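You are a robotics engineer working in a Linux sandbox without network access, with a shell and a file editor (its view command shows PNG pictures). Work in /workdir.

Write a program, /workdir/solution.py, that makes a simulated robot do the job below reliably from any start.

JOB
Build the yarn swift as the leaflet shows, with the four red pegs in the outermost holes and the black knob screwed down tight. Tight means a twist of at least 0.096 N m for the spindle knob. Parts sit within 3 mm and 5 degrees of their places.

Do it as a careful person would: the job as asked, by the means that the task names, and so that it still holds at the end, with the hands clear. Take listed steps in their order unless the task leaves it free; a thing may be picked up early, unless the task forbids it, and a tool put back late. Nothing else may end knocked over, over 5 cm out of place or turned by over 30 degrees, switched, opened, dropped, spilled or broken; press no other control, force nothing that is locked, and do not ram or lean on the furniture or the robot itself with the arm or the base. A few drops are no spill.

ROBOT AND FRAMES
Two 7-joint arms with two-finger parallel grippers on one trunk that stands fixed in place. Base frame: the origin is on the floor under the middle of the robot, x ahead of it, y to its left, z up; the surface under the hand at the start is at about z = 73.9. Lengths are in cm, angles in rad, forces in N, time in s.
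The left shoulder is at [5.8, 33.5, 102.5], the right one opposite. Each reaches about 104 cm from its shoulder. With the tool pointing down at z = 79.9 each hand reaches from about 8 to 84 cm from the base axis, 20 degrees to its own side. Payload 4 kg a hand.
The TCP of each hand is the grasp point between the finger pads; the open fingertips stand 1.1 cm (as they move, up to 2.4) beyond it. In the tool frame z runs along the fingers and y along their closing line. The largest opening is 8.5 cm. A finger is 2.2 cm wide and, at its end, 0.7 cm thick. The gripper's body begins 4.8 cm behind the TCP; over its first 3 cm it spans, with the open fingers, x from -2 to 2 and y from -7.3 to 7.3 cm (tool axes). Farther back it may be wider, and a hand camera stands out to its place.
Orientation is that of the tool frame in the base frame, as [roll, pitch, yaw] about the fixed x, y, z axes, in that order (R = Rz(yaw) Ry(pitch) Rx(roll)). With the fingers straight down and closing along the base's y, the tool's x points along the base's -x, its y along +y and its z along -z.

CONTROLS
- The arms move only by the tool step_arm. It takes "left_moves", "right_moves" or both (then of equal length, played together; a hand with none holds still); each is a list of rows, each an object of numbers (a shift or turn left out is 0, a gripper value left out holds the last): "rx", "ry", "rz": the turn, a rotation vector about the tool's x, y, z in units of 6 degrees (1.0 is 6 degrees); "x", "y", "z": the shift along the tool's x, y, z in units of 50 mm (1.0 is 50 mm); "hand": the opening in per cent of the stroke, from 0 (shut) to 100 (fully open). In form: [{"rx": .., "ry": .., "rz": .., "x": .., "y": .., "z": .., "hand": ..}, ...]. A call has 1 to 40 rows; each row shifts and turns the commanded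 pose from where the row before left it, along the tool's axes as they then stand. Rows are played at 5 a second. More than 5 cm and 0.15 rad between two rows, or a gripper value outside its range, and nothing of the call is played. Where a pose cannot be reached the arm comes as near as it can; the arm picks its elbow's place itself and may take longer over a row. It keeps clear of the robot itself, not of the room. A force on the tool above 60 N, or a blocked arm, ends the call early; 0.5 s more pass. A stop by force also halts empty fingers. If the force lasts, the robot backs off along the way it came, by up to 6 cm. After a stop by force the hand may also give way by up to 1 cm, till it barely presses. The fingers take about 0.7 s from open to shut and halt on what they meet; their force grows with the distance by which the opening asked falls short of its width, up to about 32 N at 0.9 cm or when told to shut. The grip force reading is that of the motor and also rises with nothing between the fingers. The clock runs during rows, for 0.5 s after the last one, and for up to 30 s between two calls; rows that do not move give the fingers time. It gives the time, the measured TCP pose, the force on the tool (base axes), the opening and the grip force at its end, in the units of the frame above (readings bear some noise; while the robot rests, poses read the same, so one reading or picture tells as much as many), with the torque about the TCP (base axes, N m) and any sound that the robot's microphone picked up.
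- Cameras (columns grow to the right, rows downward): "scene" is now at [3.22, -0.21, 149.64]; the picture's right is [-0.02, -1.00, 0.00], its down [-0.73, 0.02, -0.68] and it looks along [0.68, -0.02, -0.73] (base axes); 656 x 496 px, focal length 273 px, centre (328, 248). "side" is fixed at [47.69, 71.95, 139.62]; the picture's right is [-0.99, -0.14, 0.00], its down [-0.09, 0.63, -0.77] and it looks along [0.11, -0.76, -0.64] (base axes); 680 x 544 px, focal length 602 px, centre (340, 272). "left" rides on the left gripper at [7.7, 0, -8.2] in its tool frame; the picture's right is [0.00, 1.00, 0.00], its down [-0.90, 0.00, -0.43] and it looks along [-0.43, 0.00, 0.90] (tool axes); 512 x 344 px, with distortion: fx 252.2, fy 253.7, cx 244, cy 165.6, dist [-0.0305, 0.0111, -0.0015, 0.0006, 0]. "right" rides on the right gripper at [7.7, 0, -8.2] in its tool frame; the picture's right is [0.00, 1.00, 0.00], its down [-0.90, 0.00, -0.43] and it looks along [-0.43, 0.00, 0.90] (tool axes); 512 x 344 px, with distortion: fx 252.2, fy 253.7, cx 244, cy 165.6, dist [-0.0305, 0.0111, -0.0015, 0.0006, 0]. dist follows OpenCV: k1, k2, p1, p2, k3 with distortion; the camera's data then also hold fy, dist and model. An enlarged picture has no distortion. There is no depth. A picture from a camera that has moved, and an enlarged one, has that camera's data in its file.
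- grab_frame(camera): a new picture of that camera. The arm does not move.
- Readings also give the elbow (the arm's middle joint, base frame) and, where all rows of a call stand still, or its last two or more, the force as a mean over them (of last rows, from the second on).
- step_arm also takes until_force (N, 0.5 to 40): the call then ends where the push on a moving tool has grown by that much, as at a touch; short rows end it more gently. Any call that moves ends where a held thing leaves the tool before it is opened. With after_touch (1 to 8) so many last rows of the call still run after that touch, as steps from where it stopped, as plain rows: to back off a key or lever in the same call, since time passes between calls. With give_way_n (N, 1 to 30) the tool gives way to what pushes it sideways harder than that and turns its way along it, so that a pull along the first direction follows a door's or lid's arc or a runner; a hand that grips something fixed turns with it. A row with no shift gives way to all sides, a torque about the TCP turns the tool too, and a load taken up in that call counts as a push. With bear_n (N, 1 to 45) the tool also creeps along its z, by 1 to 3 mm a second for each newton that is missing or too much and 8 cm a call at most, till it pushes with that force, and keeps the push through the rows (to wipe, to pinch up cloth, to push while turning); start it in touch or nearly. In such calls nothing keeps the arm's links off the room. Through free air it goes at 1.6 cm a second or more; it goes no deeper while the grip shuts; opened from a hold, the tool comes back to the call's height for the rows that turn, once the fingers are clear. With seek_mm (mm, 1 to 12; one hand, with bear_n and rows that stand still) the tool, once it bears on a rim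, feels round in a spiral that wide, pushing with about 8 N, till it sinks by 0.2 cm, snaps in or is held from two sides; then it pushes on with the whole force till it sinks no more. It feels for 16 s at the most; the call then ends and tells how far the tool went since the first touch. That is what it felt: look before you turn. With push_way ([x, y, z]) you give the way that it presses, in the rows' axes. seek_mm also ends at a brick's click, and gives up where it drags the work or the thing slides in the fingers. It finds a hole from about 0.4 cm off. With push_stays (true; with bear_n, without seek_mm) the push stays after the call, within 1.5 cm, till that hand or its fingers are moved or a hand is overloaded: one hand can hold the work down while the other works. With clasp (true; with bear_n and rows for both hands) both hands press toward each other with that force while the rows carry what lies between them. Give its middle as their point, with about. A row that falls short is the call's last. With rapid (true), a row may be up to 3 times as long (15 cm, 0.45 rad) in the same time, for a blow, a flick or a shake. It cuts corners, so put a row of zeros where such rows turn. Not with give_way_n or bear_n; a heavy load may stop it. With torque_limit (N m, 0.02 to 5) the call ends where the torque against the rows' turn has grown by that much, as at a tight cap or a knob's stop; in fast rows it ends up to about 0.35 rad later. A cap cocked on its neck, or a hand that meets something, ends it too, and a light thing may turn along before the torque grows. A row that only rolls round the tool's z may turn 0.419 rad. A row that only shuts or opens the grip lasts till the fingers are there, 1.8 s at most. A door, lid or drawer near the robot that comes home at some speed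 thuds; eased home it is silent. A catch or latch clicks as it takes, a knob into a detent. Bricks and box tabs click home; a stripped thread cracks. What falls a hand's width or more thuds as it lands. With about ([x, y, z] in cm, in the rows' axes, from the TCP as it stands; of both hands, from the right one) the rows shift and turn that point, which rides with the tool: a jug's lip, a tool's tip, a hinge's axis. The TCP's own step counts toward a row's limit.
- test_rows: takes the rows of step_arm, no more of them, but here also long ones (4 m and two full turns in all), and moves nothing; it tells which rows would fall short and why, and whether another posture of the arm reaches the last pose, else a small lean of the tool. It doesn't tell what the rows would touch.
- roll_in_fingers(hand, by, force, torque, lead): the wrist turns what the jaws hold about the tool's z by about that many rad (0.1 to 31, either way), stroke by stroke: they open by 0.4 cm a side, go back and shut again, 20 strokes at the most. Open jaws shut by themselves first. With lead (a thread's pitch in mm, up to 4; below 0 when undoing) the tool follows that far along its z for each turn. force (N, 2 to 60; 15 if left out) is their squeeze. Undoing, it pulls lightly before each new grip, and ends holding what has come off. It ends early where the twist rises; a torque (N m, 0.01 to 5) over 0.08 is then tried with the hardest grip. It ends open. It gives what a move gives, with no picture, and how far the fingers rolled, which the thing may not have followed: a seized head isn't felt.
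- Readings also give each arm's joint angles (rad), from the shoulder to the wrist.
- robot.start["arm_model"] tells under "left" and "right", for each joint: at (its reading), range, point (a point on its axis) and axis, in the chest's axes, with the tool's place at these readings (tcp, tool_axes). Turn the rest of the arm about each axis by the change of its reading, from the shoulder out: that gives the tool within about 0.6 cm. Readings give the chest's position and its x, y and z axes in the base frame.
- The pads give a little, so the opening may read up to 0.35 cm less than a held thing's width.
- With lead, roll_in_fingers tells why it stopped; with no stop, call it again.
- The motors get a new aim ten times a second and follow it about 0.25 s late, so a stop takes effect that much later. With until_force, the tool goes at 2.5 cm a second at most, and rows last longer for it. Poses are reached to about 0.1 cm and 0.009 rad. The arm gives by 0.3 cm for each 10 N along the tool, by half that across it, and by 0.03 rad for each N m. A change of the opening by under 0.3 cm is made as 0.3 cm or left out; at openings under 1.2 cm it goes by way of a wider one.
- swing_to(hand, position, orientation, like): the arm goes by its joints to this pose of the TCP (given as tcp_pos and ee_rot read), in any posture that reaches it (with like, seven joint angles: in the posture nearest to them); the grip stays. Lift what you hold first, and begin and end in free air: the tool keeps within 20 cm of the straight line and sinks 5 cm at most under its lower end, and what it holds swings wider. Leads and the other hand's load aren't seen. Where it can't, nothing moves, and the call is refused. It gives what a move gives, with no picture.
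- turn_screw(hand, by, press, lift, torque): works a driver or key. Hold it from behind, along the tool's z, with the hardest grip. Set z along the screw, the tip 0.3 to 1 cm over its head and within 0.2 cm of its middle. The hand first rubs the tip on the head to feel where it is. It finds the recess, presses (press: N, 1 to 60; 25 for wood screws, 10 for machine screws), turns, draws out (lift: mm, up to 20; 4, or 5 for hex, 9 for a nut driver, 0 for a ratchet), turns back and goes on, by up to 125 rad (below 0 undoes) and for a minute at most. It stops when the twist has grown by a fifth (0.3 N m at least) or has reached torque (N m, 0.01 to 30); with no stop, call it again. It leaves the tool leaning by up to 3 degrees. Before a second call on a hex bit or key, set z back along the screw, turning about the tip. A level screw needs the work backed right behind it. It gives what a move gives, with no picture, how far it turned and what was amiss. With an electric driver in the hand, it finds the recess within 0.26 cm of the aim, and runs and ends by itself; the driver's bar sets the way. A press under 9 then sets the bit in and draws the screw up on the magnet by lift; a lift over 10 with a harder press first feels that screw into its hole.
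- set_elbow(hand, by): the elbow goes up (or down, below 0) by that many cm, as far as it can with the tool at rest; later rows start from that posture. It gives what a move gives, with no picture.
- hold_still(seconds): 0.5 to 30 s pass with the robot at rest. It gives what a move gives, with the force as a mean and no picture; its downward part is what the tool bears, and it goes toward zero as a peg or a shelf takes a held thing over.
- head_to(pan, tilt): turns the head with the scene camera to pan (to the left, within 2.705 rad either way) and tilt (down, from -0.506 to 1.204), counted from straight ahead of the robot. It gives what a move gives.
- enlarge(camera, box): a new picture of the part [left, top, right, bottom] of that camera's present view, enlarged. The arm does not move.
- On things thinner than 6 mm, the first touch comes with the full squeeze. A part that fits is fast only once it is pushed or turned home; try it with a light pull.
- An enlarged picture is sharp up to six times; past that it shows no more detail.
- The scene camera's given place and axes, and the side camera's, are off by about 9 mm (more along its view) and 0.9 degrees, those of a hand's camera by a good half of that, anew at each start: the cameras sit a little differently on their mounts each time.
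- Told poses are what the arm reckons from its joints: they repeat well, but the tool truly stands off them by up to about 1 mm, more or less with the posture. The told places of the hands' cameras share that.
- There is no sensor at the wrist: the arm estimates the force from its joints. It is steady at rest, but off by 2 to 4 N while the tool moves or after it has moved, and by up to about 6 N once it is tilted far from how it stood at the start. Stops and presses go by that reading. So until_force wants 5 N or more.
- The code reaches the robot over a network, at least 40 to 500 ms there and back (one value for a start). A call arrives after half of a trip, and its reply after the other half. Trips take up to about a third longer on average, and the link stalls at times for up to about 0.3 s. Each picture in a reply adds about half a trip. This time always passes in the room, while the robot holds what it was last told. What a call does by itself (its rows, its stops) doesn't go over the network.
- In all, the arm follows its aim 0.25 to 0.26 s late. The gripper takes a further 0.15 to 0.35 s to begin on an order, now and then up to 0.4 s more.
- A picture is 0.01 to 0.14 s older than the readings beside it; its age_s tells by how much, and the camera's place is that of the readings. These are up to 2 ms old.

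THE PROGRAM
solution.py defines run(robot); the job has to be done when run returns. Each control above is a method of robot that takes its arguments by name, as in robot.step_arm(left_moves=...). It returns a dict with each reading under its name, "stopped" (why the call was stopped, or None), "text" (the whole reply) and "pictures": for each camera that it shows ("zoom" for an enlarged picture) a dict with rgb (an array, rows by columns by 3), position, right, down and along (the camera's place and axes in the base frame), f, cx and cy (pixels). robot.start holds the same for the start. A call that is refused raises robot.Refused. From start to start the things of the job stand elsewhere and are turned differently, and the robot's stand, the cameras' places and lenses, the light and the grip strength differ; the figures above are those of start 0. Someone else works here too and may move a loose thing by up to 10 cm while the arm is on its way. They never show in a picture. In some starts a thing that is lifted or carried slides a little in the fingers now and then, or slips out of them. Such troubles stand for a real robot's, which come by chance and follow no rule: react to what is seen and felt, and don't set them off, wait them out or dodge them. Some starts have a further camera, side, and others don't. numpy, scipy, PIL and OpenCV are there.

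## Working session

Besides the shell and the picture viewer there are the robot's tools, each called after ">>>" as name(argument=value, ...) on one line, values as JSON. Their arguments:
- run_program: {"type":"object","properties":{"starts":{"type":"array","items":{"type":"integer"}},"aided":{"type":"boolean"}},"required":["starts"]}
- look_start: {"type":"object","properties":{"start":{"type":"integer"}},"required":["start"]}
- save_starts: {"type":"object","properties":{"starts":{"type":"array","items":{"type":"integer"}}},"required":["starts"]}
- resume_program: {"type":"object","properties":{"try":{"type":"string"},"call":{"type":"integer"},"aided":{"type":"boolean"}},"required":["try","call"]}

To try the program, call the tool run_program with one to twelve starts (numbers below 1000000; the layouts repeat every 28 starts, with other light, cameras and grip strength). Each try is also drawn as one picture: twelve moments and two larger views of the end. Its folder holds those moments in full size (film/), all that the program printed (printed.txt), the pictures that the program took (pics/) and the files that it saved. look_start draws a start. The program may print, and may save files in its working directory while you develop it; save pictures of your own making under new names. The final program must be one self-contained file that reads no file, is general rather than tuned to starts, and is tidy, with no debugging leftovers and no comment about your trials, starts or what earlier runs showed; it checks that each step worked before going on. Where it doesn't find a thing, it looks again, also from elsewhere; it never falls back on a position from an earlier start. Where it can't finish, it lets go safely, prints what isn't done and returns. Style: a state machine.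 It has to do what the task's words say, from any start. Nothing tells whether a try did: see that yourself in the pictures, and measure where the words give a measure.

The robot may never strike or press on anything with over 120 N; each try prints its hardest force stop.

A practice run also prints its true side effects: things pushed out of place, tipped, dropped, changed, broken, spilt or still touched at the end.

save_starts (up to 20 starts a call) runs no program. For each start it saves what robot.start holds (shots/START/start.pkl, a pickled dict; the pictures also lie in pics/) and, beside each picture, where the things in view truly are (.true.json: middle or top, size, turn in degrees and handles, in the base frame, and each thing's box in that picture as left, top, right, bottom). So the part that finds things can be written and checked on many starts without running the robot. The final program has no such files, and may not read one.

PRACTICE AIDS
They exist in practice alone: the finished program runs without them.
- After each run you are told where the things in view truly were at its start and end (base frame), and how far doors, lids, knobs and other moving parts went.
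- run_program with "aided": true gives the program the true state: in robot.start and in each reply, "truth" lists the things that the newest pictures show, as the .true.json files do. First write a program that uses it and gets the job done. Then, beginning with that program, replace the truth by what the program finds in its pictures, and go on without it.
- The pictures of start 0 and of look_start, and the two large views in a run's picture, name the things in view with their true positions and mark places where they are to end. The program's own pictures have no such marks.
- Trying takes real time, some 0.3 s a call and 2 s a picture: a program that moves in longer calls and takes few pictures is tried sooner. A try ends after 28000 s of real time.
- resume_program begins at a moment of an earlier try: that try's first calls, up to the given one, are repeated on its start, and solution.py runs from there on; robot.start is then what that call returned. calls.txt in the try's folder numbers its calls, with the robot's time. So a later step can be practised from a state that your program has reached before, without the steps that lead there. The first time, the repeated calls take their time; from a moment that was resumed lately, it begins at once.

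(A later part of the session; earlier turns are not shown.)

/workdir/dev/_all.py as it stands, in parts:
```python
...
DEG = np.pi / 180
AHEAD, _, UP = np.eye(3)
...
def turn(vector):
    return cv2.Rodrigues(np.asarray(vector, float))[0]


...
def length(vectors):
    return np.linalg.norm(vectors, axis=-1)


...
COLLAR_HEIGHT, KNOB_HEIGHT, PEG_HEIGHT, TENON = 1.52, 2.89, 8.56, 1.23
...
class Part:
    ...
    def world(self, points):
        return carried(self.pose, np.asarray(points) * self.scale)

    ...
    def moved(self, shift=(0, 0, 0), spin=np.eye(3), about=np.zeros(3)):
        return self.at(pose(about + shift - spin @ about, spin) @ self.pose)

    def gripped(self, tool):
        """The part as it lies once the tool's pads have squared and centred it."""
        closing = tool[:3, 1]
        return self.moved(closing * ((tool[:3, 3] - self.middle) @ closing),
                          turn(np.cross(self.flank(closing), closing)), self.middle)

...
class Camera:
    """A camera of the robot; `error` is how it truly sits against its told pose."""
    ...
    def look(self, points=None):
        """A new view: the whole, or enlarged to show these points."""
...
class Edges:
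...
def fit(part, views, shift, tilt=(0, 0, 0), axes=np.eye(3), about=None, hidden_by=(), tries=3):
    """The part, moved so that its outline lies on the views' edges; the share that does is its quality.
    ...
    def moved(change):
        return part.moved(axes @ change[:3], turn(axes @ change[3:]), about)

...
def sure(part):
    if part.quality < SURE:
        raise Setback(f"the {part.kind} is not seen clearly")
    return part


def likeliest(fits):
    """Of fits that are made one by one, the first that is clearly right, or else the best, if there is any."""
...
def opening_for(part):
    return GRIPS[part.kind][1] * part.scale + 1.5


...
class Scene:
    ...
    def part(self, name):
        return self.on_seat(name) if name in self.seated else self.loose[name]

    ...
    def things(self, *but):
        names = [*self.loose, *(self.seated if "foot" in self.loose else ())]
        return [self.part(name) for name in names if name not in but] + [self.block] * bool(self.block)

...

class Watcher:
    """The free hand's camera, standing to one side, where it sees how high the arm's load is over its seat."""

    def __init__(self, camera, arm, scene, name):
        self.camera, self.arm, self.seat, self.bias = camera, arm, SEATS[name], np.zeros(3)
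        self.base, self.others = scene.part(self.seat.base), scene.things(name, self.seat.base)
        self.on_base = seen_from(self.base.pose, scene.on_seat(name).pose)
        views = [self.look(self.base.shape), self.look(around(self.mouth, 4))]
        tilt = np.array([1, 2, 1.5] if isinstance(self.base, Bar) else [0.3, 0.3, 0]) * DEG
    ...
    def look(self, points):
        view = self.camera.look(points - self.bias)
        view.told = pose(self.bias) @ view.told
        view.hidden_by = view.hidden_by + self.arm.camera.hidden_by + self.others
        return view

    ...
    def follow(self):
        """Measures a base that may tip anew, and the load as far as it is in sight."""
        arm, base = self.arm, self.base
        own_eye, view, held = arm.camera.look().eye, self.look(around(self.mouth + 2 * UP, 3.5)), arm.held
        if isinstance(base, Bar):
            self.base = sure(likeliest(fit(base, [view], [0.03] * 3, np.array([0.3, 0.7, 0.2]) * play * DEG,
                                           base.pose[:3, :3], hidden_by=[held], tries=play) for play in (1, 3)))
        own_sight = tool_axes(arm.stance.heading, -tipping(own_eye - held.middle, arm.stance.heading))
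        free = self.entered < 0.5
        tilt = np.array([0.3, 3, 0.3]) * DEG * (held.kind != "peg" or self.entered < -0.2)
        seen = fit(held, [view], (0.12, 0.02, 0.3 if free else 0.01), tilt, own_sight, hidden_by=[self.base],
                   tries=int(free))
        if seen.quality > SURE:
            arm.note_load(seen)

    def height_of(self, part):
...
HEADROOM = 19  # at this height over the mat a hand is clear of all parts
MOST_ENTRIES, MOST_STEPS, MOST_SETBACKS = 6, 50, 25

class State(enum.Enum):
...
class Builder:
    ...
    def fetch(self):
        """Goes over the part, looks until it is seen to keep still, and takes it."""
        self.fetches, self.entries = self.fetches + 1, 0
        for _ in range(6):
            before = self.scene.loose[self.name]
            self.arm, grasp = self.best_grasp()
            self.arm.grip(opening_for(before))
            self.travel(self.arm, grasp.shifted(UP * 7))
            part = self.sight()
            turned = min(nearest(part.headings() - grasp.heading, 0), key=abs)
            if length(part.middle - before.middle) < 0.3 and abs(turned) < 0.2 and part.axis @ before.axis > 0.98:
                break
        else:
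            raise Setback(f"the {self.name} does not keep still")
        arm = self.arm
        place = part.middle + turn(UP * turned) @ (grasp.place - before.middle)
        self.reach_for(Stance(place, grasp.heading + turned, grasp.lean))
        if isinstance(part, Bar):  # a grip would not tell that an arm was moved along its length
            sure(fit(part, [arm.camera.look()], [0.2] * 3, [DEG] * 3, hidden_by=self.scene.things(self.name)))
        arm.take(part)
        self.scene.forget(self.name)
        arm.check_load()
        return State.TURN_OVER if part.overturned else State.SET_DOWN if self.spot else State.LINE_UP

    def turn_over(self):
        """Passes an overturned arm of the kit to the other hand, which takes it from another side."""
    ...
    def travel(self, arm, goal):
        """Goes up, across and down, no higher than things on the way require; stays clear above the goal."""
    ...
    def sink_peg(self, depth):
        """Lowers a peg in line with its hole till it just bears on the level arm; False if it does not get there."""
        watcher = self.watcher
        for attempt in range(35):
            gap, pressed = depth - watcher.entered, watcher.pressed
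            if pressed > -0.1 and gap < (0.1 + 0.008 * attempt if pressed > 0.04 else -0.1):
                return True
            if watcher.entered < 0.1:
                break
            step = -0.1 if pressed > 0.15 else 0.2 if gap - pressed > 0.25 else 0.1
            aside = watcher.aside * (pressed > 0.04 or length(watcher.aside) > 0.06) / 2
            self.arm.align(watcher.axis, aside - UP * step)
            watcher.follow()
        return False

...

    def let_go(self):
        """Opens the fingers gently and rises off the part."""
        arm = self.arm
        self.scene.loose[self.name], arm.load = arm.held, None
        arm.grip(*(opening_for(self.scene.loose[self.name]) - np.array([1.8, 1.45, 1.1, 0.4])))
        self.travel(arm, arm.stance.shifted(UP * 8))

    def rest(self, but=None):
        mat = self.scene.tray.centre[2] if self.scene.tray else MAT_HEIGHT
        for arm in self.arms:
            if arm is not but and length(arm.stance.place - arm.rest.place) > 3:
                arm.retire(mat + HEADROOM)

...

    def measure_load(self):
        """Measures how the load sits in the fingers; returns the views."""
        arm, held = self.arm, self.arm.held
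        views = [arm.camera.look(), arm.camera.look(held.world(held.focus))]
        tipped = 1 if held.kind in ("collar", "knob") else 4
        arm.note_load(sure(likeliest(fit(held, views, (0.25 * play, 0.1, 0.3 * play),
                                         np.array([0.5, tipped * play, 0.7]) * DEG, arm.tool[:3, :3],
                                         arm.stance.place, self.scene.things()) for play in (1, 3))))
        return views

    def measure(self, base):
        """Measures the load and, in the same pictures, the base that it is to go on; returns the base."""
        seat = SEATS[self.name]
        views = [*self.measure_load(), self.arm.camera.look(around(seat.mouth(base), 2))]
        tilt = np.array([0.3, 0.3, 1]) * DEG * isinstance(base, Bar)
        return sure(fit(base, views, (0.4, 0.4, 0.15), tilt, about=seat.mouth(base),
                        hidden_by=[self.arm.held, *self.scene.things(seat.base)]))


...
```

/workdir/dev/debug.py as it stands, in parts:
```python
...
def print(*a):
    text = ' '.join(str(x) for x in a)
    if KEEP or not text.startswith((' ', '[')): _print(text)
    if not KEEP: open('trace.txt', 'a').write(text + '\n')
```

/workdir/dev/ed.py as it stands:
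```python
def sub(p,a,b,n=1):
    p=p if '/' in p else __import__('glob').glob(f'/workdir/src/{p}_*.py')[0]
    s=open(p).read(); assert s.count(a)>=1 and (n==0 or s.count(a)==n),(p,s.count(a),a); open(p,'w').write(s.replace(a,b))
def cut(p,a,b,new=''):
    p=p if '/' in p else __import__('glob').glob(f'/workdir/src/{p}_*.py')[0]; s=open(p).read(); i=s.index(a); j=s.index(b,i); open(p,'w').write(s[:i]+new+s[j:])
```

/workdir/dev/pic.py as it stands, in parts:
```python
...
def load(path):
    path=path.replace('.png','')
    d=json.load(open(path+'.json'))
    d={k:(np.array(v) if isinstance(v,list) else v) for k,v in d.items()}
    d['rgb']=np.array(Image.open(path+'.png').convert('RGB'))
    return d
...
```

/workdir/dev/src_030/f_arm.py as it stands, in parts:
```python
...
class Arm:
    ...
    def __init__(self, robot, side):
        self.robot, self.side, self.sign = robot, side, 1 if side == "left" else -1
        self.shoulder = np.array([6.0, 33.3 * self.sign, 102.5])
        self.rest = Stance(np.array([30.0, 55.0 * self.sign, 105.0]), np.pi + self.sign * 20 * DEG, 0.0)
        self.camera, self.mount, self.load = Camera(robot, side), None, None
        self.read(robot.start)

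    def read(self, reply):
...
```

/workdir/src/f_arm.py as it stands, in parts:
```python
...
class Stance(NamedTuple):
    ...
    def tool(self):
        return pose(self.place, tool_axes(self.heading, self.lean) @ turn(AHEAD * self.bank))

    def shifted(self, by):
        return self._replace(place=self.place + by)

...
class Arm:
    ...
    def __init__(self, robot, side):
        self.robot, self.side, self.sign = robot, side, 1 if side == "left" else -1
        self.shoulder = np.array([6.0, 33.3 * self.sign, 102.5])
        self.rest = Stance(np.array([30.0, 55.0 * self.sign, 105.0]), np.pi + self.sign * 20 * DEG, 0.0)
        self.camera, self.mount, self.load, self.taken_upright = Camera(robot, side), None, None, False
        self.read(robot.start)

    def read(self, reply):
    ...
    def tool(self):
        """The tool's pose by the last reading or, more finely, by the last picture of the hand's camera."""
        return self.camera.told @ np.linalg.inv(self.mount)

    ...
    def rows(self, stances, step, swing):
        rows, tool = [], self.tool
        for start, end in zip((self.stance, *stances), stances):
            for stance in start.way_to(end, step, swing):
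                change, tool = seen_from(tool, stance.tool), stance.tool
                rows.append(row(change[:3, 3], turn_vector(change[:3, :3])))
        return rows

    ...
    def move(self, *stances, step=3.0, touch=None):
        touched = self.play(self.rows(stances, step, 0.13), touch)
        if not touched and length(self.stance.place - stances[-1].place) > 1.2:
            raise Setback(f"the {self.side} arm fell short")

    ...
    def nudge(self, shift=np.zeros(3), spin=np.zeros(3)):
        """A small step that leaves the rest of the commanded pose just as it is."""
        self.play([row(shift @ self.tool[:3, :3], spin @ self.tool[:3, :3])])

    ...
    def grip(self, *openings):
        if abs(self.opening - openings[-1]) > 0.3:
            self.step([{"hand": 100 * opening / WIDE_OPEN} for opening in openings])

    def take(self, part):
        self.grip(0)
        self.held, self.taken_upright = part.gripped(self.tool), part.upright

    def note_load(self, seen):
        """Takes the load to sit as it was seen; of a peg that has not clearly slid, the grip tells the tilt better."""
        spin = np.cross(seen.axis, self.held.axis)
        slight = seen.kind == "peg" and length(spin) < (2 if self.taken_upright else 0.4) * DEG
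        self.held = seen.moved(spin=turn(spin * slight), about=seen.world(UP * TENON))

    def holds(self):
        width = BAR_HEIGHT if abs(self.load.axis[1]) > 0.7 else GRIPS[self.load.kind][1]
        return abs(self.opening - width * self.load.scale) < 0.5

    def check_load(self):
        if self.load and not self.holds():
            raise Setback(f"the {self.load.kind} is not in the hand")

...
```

```bash
cd /workdir && grep -H "=> q" runs/030_start44/trace.txt runs/030_start41/trace.txt runs/033_start17/trace.txt | cut -c1-170; grep -v "^ \|^\[" runs/030_start44/trace.txt | head -12; grep "measure \|measure_load\|__init__" runs/030_start44/trace.txt | head -48 | cut -c1-130
```

```text
runs/030_start44/trace.txt:   => q1.00 scale 1.040 err [-0.33  0.46  0.86] [-0.15 -0.    0.12] [(1.043, array([-0.02, -0.  ,  0.01]))]
runs/030_start44/trace.txt:   => q1.00 scale 1.042 err [-0.37 -0.33 -0.31] [ 0.2  -0.17 -0.3 ] [(1.043, array([ 0.04, -0.09, -0.03]))]
runs/030_start41/trace.txt:   => q0.99 scale 1.037 err [-0.1  -0.39 -0.19] [-0.06  0.17 -0.12] [(1.038, array([-0.07, -0.03,  0.08]))]
runs/030_start41/trace.txt:   => q1.00 scale 1.036 err [-0.1  -0.34 -0.18] [ 0.04  0.17 -0.17] [(1.038, array([-0.07, -0.02,  0.08]))]
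runs/030_start41/trace.txt:   => q0.85 scale 1.039 err [ 0.4   0.11 -0.4 ] [-0.17 -0.04 -0.06] [(1.038, array([0.04, 0.03, 0.16]))]
runs/033_start17/trace.txt:   => q1.00 scale 0.984 err [ 0.47  0.33 -0.11] [-0.31 -0.38 -0.17] [(0.983, array([ 0.02, -0.01, -0.04]))]
runs/033_start17/trace.txt:   => q1.00 scale 0.983 err [0.26 0.15 0.08] [-0.13 -0.25 -0.76] [(0.983, array([-0.  ,  0.02, -0.08]))]
INJECTED DROP pale at [48.77 29.02 87.08] call 150
line_up: the pale is not in the hand
line_up: the foot is not seen clearly
INJECTED DROP dark at [56.18  3.56 87.09] call 485
line_up: the dark is not in the hand
INJECTED DROP peg at [51.8  53.   86.36] call 679
line_up: the peg is not in the hand
verify: the peg 1 is not seated
survey: not found: peg 1
verify: the peg 2 is not seated
verify: the peg 3 is not seated
survey: not found: peg 3
   [82] #50 __init__ l foot q0.93 moved [ 0.04 -0.06 -0.09] err [ 0.03 -0.08  0.03] tilt 0.2/0
   [84] #51 measure_load r collar q0.92 moved [-0.03  0.01 -0.08] err [ 0.02 -0.01 -0.04] tilt 0.5/0
   [85] #52 measure r foot q1.00 moved [-0.    0.09  0.05] err [0.03 0.01 0.08] tilt 0.2/0
   [120] #62 __init__ l foot q0.94 moved [ 0.05 -0.05 -0.1 ] err [ 0.03 -0.07  0.03] tilt 0.2/0
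   [186] #90 __init__ r foot q0.92 moved [ 0.03  0.1  -0.12] err [0.01 0.08 0.01] tilt 0.2/0
   [188] #91 measure_load l pale q0.66 moved [ 0.11 -0.05  0.27] err [ 0.12 -0.06  0.19] tilt 1.8/33 dyaw 0.4
   [188] #92 measure_load l pale q0.63 moved [ 0.11 -0.06  0.27] err [ 0.13 -0.06  0.2 ] tilt 1.7/33 dyaw 0.4
   [189] #93 measure l foot q1.00 moved [-0.01 -0.08  0.06] err [-0.    0.    0.07] tilt 0.2/0
   [220] #102 __init__ r foot q0.92 moved [ 0.02  0.09 -0.12] err [0.   0.07 0.01] tilt 0.2/0
   [222] #103 measure_load l pale q0.66 moved [-0.19  0.11 -0.68] err [ 0.05 -0.08  0.25] tilt 0.5/33 dyaw 0.0
   [222] #104 measure_load l pale q0.66 moved [-0.2   0.11 -0.69] err [ 0.04 -0.08  0.24] tilt 0.6/33 dyaw 0.0
   [223] #105 measure l foot q1.00 moved [-0.03 -0.06  0.04] err [-0.03  0.02  0.06] tilt 0.2/0
   [260] #116 __init__ r foot q0.92 moved [ 0.01  0.08 -0.12] err [-0.    0.06  0.01] tilt 0.1/0
   [262] #117 measure_load l pale q0.68 moved [-0.2   0.14 -0.68] err [ 0.1  -0.05  0.27] tilt 1.0/33 dyaw -0.2
   [262] #118 measure_load l pale q0.68 moved [-0.21  0.14 -0.69] err [ 0.1  -0.05  0.26] tilt 1.0/33 dyaw -0.2
   [263] #119 measure l foot q1.00 moved [-0.03 -0.05  0.06] err [-0.04  0.01  0.06] tilt 0.1/0
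   [296] #129 __init__ r foot q0.90 moved [-0.63 -0.33 -0.12] err [0.05 0.06 0.  ] tilt 0.1/0
   [298] #130 measure_load l pale q0.68 moved [-0.18  0.13 -0.72] err [ 0.1  -0.03  0.23] tilt 1.5/33 dyaw 0.2
   [298] #131 measure_load l pale q0.68 moved [-0.19  0.14 -0.73] err [ 0.1  -0.02  0.23] tilt 1.4/33 dyaw 0.3
   [299] #132 measure l foot q1.00 moved [-0.03 -0.08  0.07] err [ 0.02 -0.02  0.08] tilt 0.1/0
   [335] #143 __init__ r foot q0.89 moved [-1.2  -0.7  -0.13] err [-0.02  0.08 -0.  ] tilt 0.1/0
   [337] #144 measure_load l pale q0.66 moved [-0.19  0.12 -0.72] err [ 0.11 -0.03  0.28] tilt 1.1/33 dyaw -0.4
   [337] #145 measure_load l pale q0.65 moved [-0.19  0.12 -0.73] err [ 0.11 -0.03  0.27] tilt 1.0/33 dyaw -0.4
   [338] #146 measure l foot q1.00 moved [-0.03 -0.1   0.07] err [-0.05 -0.01  0.06] tilt 0.1/0
   [368] #155 __init__ r foot q0.27 moved [-0.85  0.1   0.56] err [0.83 1.08 0.68] tilt 0.2/0
   [377] #156 measure_load l pale q0.70 moved [-0.07  0.28 -0.7 ] err [ 0.05 -0.09  0.22] tilt 0.7/33 dyaw -0.2
   [377] #157 measure_load l pale q0.70 moved [-0.07  0.28 -0.71] err [ 0.05 -0.09  0.21] tilt 0.7/33 dyaw -0.2
   [415] #170 __init__ r foot q0.90 moved [ 0.04  0.08 -0.1 ] err [-0.    0.02  0.02] tilt 0.2/0
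   [417] #171 measure_load l pale q0.99 moved [ 0.03 -0.   -0.11] err [-0.    0.   -0.05] tilt 0.6/0 dyaw 0.2
   [418] #172 measure l foot q1.00 moved [-0.03 -0.07  0.04] err [-0.04 -0.04  0.06] tilt 0.2/0
   [456] #183 __init__ r foot q0.89 moved [ 0.03  0.15 -0.14] err [ 0.09  0.09 -0.02] tilt 0.3/0
   [518] #203 __init__ r foot q0.93 moved [-0.02  0.15 -0.13] err [ 0.04  0.09 -0.01] tilt 0.2/0
   [520] #204 measure_load l dark q0.90 moved [-0.03  0.02 -0.03] err [-0.01 -0.1   0.  ] tilt 0.3/0 dyaw -0.5
   [521] #205 measure l foot q1.00 moved [-0.01 -0.12  0.1 ] err [ 0.02 -0.03  0.1 ] tilt 0.2/0
   [555] #215 __init__ r foot q0.85 moved [-0.02  0.16 -0.15] err [ 0.04  0.1  -0.02] tilt 0.2/0
   [587] #224 __init__ r foot q0.86 moved [ 0.06  0.19 -0.14] err [ 0.11  0.13 -0.02] tilt 0.0/0
   [589] #225 measure_load l knob q0.89 moved [-0.04  0.01 -0.02] err [-0.05  0.01  0.03] tilt 0.1/0
   [590] #226 measure l foot q0.98 moved [-0.08 -0.15  0.08] err [ 0.04 -0.02  0.07] tilt 0.0/0
   [621] #235 __init__ r foot q0.98 moved [ 0.02  0.03 -0.07] err [0.07 0.07 0.06] tilt 0.0/0
   [649] #243 __init__ r foot q0.92 moved [ 0.19 -0.03 -0.09] err [0.01 0.11 0.03] tilt 0.1/0
   [718] #262 __init__ r dark q0.95 moved [ 0.16 -0.14 -0.12] err [ 0.07 -0.01  0.  ] tilt 0.3/0 dyaw -0.4
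   [720] #263 measure_load l peg q0.85 moved [-0.03  0.03 -0.05] err [-0.04 -0.02 -0.03] tilt 0.1/0
   [721] #264 measure l dark q0.96 moved [-0.03  0.01  0.01] err [0.05 0.   0.01] tilt 0.3/0 dyaw -0.4
   [766] #291 __init__ r dark q0.95 moved [ 0.16 -0.13 -0.12] err [-0.02 -0.   -0.  ] tilt 0.4/0 dyaw -0.4
   [768] #292 measure_load l peg q0.87 moved [-0.04  0.01 -0.03] err [-0.04 -0.02 -0.05] tilt 0.4/1
   [769] #293 measure l dark q0.96 moved [-0.05  0.01 -0.  ] err [-0.07  0.01 -0.  ] tilt 0.4/0 dyaw -0.4
   [820] #324 __init__ r dark q0.94 moved [ 0.17 -0.13 -0.12] err [-0.02  0.   -0.  ] tilt 0.4/0 dyaw -0.4
   [822] #325 measure_load l peg q0.87 moved [ 0.02 -0.01 -0.06] err [-0.04 -0.05  0.  ] tilt 0.1/0
```

```bash
cd /workdir && sed -n '/^\[1095\]/,/^\[1446\]/p' runs/030_start44/trace.txt | grep "way \|measure \|watcher\|INSERT" | awk '/INSERT/{print p; n=0; k=1; next} /measure|watcher/{print; k=0} {p=$0; if(k && $0 ~ /pressed 0\.(0[6-9]|[1-9])/) print}' | cut -c1-140; python3 dev/f.py 030_start44 479 480 492
```

```text
   watcher 38 cm, 9 deg
   [1108] #480 measure l dark q0.94 moved [-0.19 -0.37  0.16] err [0.07 0.02 0.06] tilt 4.0/4 dyaw 0.3
   [1120] #488 way [ 0.01 -0.02 -0.37] tcpz 87.11 pressed -1.37 tip [-0.6 -3.3] q[0.92 0.86]
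   watcher 38 cm, 9 deg
   [1162] #513 measure l dark q0.94 moved [-0.19 -0.33  0.14] err [0.04 0.02 0.02] tilt 3.1/3 dyaw 0.4
   [1171] #519 way [ 0.   0.  -0.4] tcpz 86.75 pressed -1.04 tip [-1.6 -2.6] q[0.93 0.76]
   watcher 38 cm, 9 deg
   [1216] #546 measure l dark q0.94 moved [-0.15 -0.33  0.16] err [0.06 0.01 0.02] tilt 2.1/2 dyaw 0.4
   [1228] #554 way [ 0.04 -0.07 -0.38] tcpz 86.36 pressed -0.67 tip [-1.1 -1.7] q[0.93 0.78]
   watcher 38 cm, 9 deg
   [1273] #581 measure l dark q0.95 moved [-0.19 -0.3   0.16] err [0.03 0.01 0.1 ] tilt 1.2/1 dyaw -0.5
   [1285] #589 way [ 0.05  0.04 -0.39] tcpz 85.97 pressed -0.30 tip [-1.1 -0.6] q[0.92 0.77]
   [1309] #605 way [0.1  0.01 0.04] tcpz 85.16 pressed 0.13 tip [-0.7 -0.6] q[0.95 0.93]
   watcher 38 cm, 10 deg
   [1330] #616 measure l dark q0.94 moved [-0.16 -0.31  0.16] err [ 0.05 -0.01  0.08] tilt 0.9/0 dyaw 0.3
   [1360] #636 way [-0.    0.07 -0.39] tcpz 85.76 pressed 0.02 tip [ 0.6 -0.2] q[0.93 0.76]
   [1375] #646 way [0.   0.06 0.01] tcpz 85.23 pressed 0.14 tip [ 0.4 -0.2] q[0.94 0.96]
   [1378] #648 way [ 0.01  0.06 -0.2 ] tcpz 85.42 pressed 0.14 tip [ 0.7 -0.2] q[0.94 0.79]
   [1381] #650 way [ 0.    0.07 -0.38] tcpz 85.62 pressed 0.14 tip [ 0.6 -0.2] q[0.94 0.84]
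   [1384] #652 way [ 0.    0.05 -0.6 ] tcpz 85.81 pressed 0.14 tip [-0.1 -0.2] q[0.94 0.76]
   watcher 38 cm, 9 deg
   [1393] #655 measure l dark q0.96 moved [-0.18 -0.32  0.16] err [ 0.04 -0.01  0.06] tilt 0.9/0 dyaw 0.3
   [1405] #663 way [-0.07 -0.02 -0.42] tcpz 85.66 pressed 0.00 tip [-0.3 -0.3] q[0.95 0.8 ]
   [1444] #689 way [ 0.03 -0.05  1.21] tcpz 83.92 pressed 0.13 tip [ 0.4 -0.3] q[0.92 0.73]
```

View /workdir/dev/m.png

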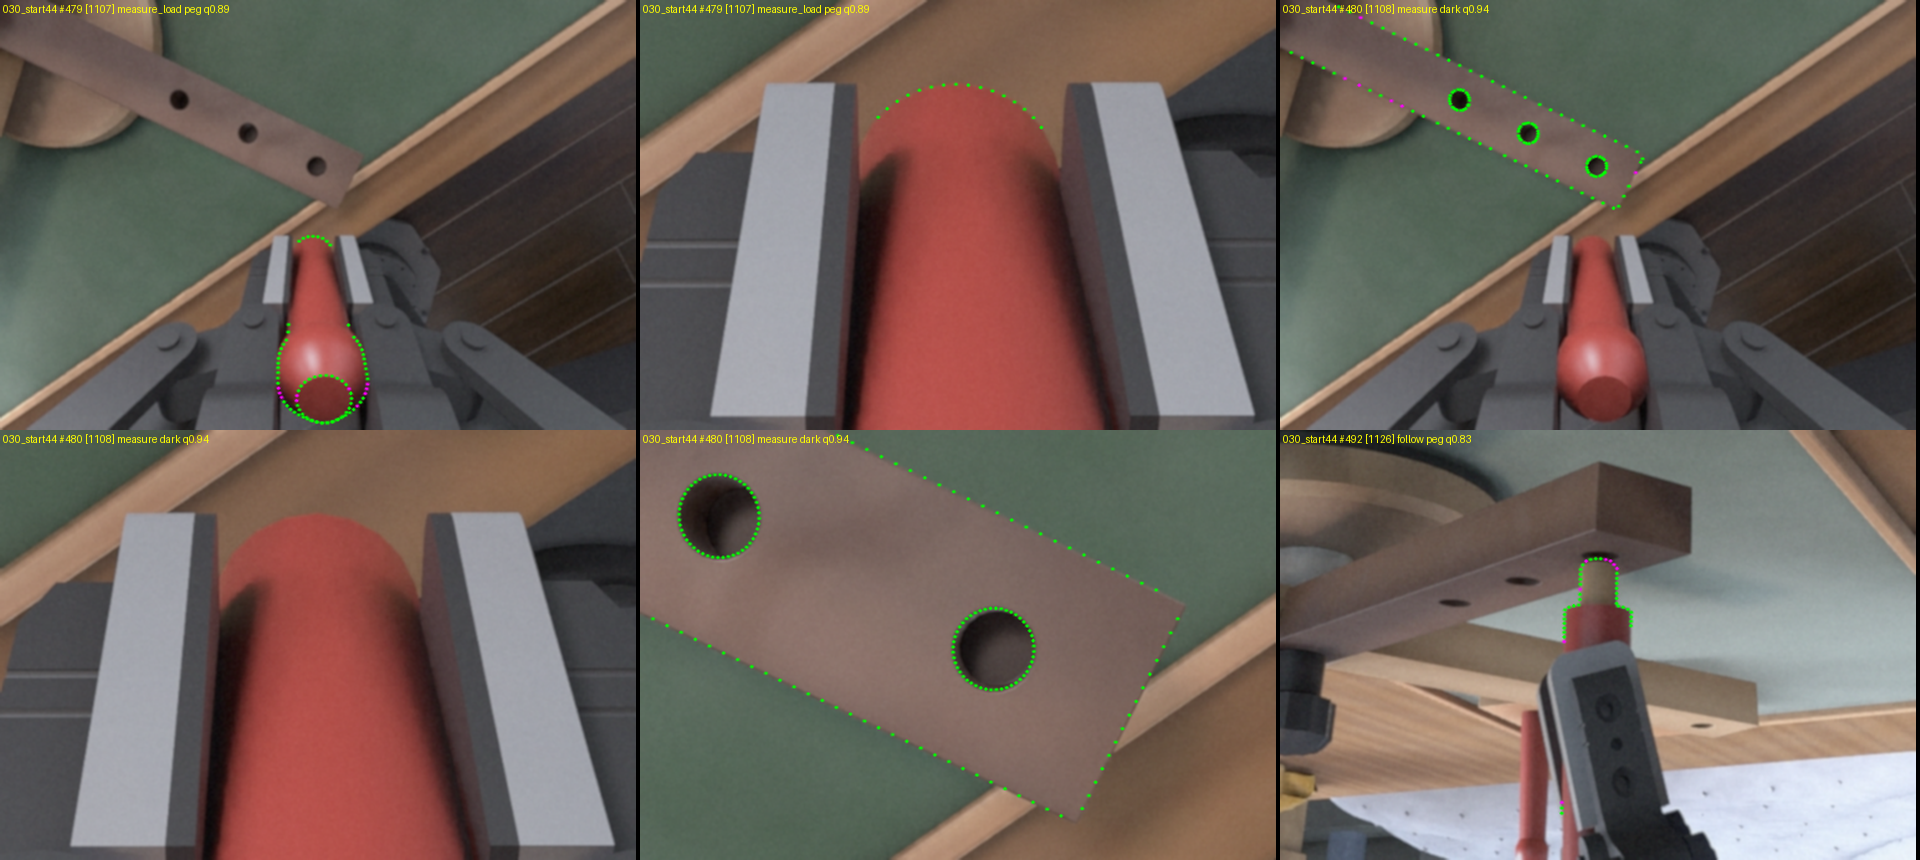

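```bash
cd /workdir && python3 dev/dk.py '026_*' '027_*' '030_*' > /tmp/dk.txt 2>&1; wc -l /tmp/dk.txt; awk '{for(i=1;i<=NF;i++) if($i=="lean"){l=$(i+1); if(l>36||l<-36) print}}' /tmp/dk.txt | cut -c1-150
```

```text
128 /tmp/dk.txt
026 30  peg 1 ent 1 lean -60 dz -0.1 tilt 0>0 dyaw  +0 bars [0, 0]>[0, 0] pressed 0.03 tip [-0.1 -0.1]
026 30  peg 2 ent 1 lean -59 dz -7.1 tilt 17>90 dyaw -333 bars [8, 8]>[8, 8] pressed 0.00 tip [-0.  -0.1]
026  7  peg 4 ent 1 lean  39 dz +0.1 tilt 1>0 dyaw  +0 bars [0, 0]>[0, 0] pressed 0.10 tip [0.3 0. ]
027  6  peg 3 ent 1 lean -59 dz +0.1 tilt 0>0 dyaw  +0 bars [0, 0]>[0, 0] pressed 0.09 tip [-0.3  0.2]
027  6  peg 4 ent 1 lean -60 dz +0.1 tilt 1>0 dyaw  +0 bars [0, 0]>[0, 0] pressed 0.11 tip [-0.3  0.2]
030 33  peg 2 ent 1 lean -60 dz +0.1 tilt 0>0 dyaw  +0 bars [0, 0]>[0, 0] pressed 0.05 tip [-0.   0.3]
030 36  peg 4 ent 1 lean -49 dz +0.0 tilt 0>0 dyaw  +0 bars [0, 0]>[0, 0] pressed 0.11 tip [ 0.1 -0.1]
030 39  peg 3 ent 1 lean -38 dz +0.1 tilt 0>0 dyaw  +0 bars [0, 0]>[0, 0] pressed 0.11 tip [0.1 0. ]
030 43  peg 4 ent 1 lean  39 dz +0.1 tilt 0>0 dyaw  +0 bars [0, 0]>[0, 0] pressed 0.07 tip [0.2 0.1]
030 44  peg 1 ent 1 lean -56 dz +0.0 tilt 1>0 dyaw  +0 bars [0, 0]>[0, 0] pressed 0.05 tip [0.3 0.2]
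```

```bash
cd /workdir && python3 - <<'E'
exec(open('/workdir/dev/ed.py').read())
sub('f','''        self.camera, self.mount, self.load, self.taken_upright = Camera(robot, side), None, None, False
''','''        self.camera, self.mount, self.load = Camera(robot, side), None, None
        self.tilt_error = None  # the turn by which the camera misjudges the held peg, if that is known
''')
cut('f','    def take(self, part)','    def holds','''    def take(self, part):
        self.grip(0)
        self.held, self.tilt_error = part.gripped(self.tool), None

    def release(self):
        """Opens the fingers a little, so that the load settles between them, and then as far as it needs."""
        wide, self.load = opening_for(self.load) - 0.4, None
        self.grip(*[min(self.opening + 0.2, wide)] * 6, wide)

    def note_load(self, seen, least_tilt):
        """Takes the load to sit as it was seen, but keeps a peg's tilt unless that seems to differ by this much."""
        spin = np.cross(seen.axis, self.held.axis)
        slight = seen.kind == "peg" and length(spin) < least_tilt
        self.held = seen.moved(spin=turn(spin * slight), about=seen.world(UP * TENON))

''')
sub('j','            arm.note_load(seen)\n','            arm.note_load(seen, arm.FINEST_TILT if arm.tilt_error is None else CLEAR_TILT)\n')
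sub('j','''class Watcher:''','''CLEAR_TILT = 2 * DEG  # no camera misjudges a peg's tilt by this much


class Watcher:''')
cut('k','    def measure_load(self)','    def measure(self','''    def sight_load(self):
        """The load as the hand's own camera sees it, and the views."""
        arm, held = self.arm, self.arm.held
        views = [arm.camera.look(), arm.camera.look(held.world(held.focus))]
        tipped = 1 if held.kind in ("collar", "knob") else 4
        return sure(likeliest(fit(held, views, (0.25 * play, 0.1, 0.3 * play),
                                  np.array([0.5, tipped * play, 0.7]) * DEG, arm.tool[:3, :3],
                                  arm.stance.place, self.scene.things()) for play in (1, 3))), views

    def gauge_tilt(self):
        """Just lifts a peg that stood plumb, and learns from it by how much the camera misjudges its tilt."""
        arm = self.arm
        arm.move(arm.stance.shifted(UP * 1.5), step=0.15)
        spin = np.cross(self.sight_load()[0].axis, arm.held.axis)
        arm.tilt_error = spin @ arm.tool[:3, :3] if length(spin) < CLEAR_TILT else None

    def measure_load(self):
        """Measures how the load sits in the fingers; returns the views."""
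        arm, (seen, views) = self.arm, self.sight_load()
        if arm.tilt_error is not None:
            seen = seen.moved(spin=turn(arm.tool[:3, :3] @ arm.tilt_error), about=seen.world(UP * TENON))
        arm.note_load(seen, arm.FINEST_TILT)
        return views

''')
sub('k','''        arm.check_load()
        return State.TURN_OVER''','''        arm.check_load()
        if part.kind == "peg" and part.upright:
            self.gauge_tilt()
        return State.TURN_OVER''')
cut('k','    def let_go(self)','    def rest(self','''    def let_go(self):
        """Opens the fingers and rises off the part."""
        self.scene.loose[self.name] = self.arm.held
        self.arm.release()
        self.travel(self.arm, self.arm.stance.shifted(UP * 8))

''')
sub('k','''if pressed > 0.04 else -0.1):
                return True''','''if pressed > 0.04 else -0.1):
                self.arm.nudge(UP * 0.1 * (pressed > 0.06))
                return True''')
sub('k','MOST_ENTRIES, MOST_STEPS, MOST_SETBACKS = 6, 50, 25','MOST_ENTRIES, MOST_STEPS, MOST_SETBACKS = 7, 40, 25')
E
grep -n "def grip" -A4 src/f_arm.py; python3 - <<'E'
import pickle,glob
for r in ('030_start36','030_start43','026_start7'):
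    L=[e for f in sorted(glob.glob(f'/workdir/runs/{r}/log*.pkl')) for e in [(a,b,{k:v for k,v in c.items() if 'width' in k or k=='time_s'}) for a,b,c in pickle.load(open(f,'rb'))]]
    last=None
    for i,(n,kw,q) in enumerate(L):
        if n=='step_arm':
            side='left' if 'left_moves' in kw else 'right'; rows=kw[side+'_moves']
            if len(rows)==4 and 'hand' in rows[0]: print(r,i,last[side+'_width'],[round(x['hand']*.085,2) for x in rows],q[side+'_width'])
            last=q
E
```

```text
182:    def grip(self, *openings):
183-        if abs(self.opening - openings[-1]) > 0.3:
184-            self.step([{"hand": 100 * opening / WIDE_OPEN} for opening in openings])
185-
186-    def take(self, part):
030_start36 116 3.12 [np.float64(2.87), np.float64(3.22), np.float64(3.57), np.float64(4.27)] 4.33
030_start36 154 0.0 [np.float64(2.66), np.float64(3.01), np.float64(3.36), np.float64(4.06)] 4.1
030_start36 222 3.0 [np.float64(2.66), np.float64(3.01), np.float64(3.36), np.float64(4.06)] 4.1
030_start36 258 0.0 [np.float64(2.66), np.float64(3.01), np.float64(3.36), np.float64(4.06)] 4.1
030_start36 373 3.0 [np.float64(2.66), np.float64(3.01), np.float64(3.36), np.float64(4.06)] 4.1
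030_start36 408 0.0 [np.float64(2.77), np.float64(3.12), np.float64(3.47), np.float64(4.17)] 4.21
030_start36 470 3.04 [np.float64(2.77), np.float64(3.12), np.float64(3.47), np.float64(4.17)] 4.17
030_start36 539 0.0 [np.float64(1.25), np.float64(1.6), np.float64(1.95), np.float64(2.65)] 2.69
030_start36 623 1.6 [np.float64(1.25), np.float64(1.6), np.float64(1.95), np.float64(2.65)] 2.65
030_start36 717 1.6 [np.float64(1.25), np.float64(1.6), np.float64(1.95), np.float64(2.65)] 2.65
030_start36 827 1.6 [np.float64(1.25), np.float64(1.6), np.float64(1.95), np.float64(2.65)] 2.65
030_start36 863 0.0 [np.float64(1.25), np.float64(1.6), np.float64(1.95), np.float64(2.65)] 2.73
030_start36 904 1.48 [np.float64(1.25), np.float64(1.6), np.float64(1.95), np.float64(2.65)] 2.61
030_start36 929 0.0 [np.float64(1.25), np.float64(1.6), np.float64(1.95), np.float64(2.65)] 2.73
030_start36 1002 1.52 [np.float64(1.25), np.float64(1.6), np.float64(1.95), np.float64(2.65)] 2.65
030_start36 1086 1.48 [np.float64(1.25), np.float64(1.6), np.float64(1.95), np.float64(2.65)] 2.65
030_start43 108 3.19 [np.float64(2.94), np.float64(3.29), np.float64(3.64), np.float64(4.34)] 4.33
030_start43 145 0.0 [np.float64(2.73), np.float64(3.08), np.float64(3.43), np.float64(4.13)] 4.12
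030_start43 210 3.04 [np.float64(2.73), np.float64(3.08), np.float64(3.43), np.float64(4.13)] 4.12
030_start43 281 3.04 [np.float64(2.73), np.float64(3.08), np.float64(3.43), np.float64(4.13)] 4.16
030_start43 349 3.09 [np.float64(2.84), np.float64(3.19), np.float64(3.54), np.float64(4.24)] 4.24
030_start43 474 1.64 [np.float64(1.29), np.float64(1.64), np.float64(1.99), np.float64(2.69)] 2.69
030_start43 586 1.6 [np.float64(1.29), np.float64(1.64), np.float64(1.99), np.float64(2.69)] 2.65
030_start43 623 0.0 [np.float64(1.29), np.float64(1.64), np.float64(1.99), np.float64(2.69)] 2.73
030_start43 722 1.64 [np.float64(1.29), np.float64(1.64), np.float64(1.99), np.float64(2.69)] 2.65
030_start43 809 1.51 [np.float64(1.29), np.float64(1.64), np.float64(1.99), np.float64(2.69)] 2.69
026_start7 117 3.04 [np.float64(2.91), np.float64(3.26), np.float64(3.61), np.float64(4.31)] 4.32
026_start7 188 3.0 [np.float64(2.71), np.float64(3.06), np.float64(3.41), np.float64(4.11)] 4.12
026_start7 263 3.0 [np.float64(2.71), np.float64(3.06), np.float64(3.41), np.float64(4.11)] 4.12
026_start7 337 3.04 [np.float64(2.81), np.float64(3.16), np.float64(3.51), np.float64(4.21)] 4.28
026_start7 456 1.6 [np.float64(1.28), np.float64(1.63), np.float64(1.98), np.float64(2.68)] 2.68
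026_start7 550 1.6 [np.float64(1.28), np.float64(1.63), np.float64(1.98), np.float64(2.68)] 2.64
026_start7 637 1.64 [np.float64(1.28), np.float64(1.63), np.float64(1.98), np.float64(2.68)] 2.64
026_start7 673 0.0 [np.float64(1.28), np.float64(1.63), np.float64(1.98), np.float64(2.68)] 2.72
026_start7 769 1.48 [np.float64(1.28), np.float64(1.63), np.float64(1.98), np.float64(2.68)] 2.64
```

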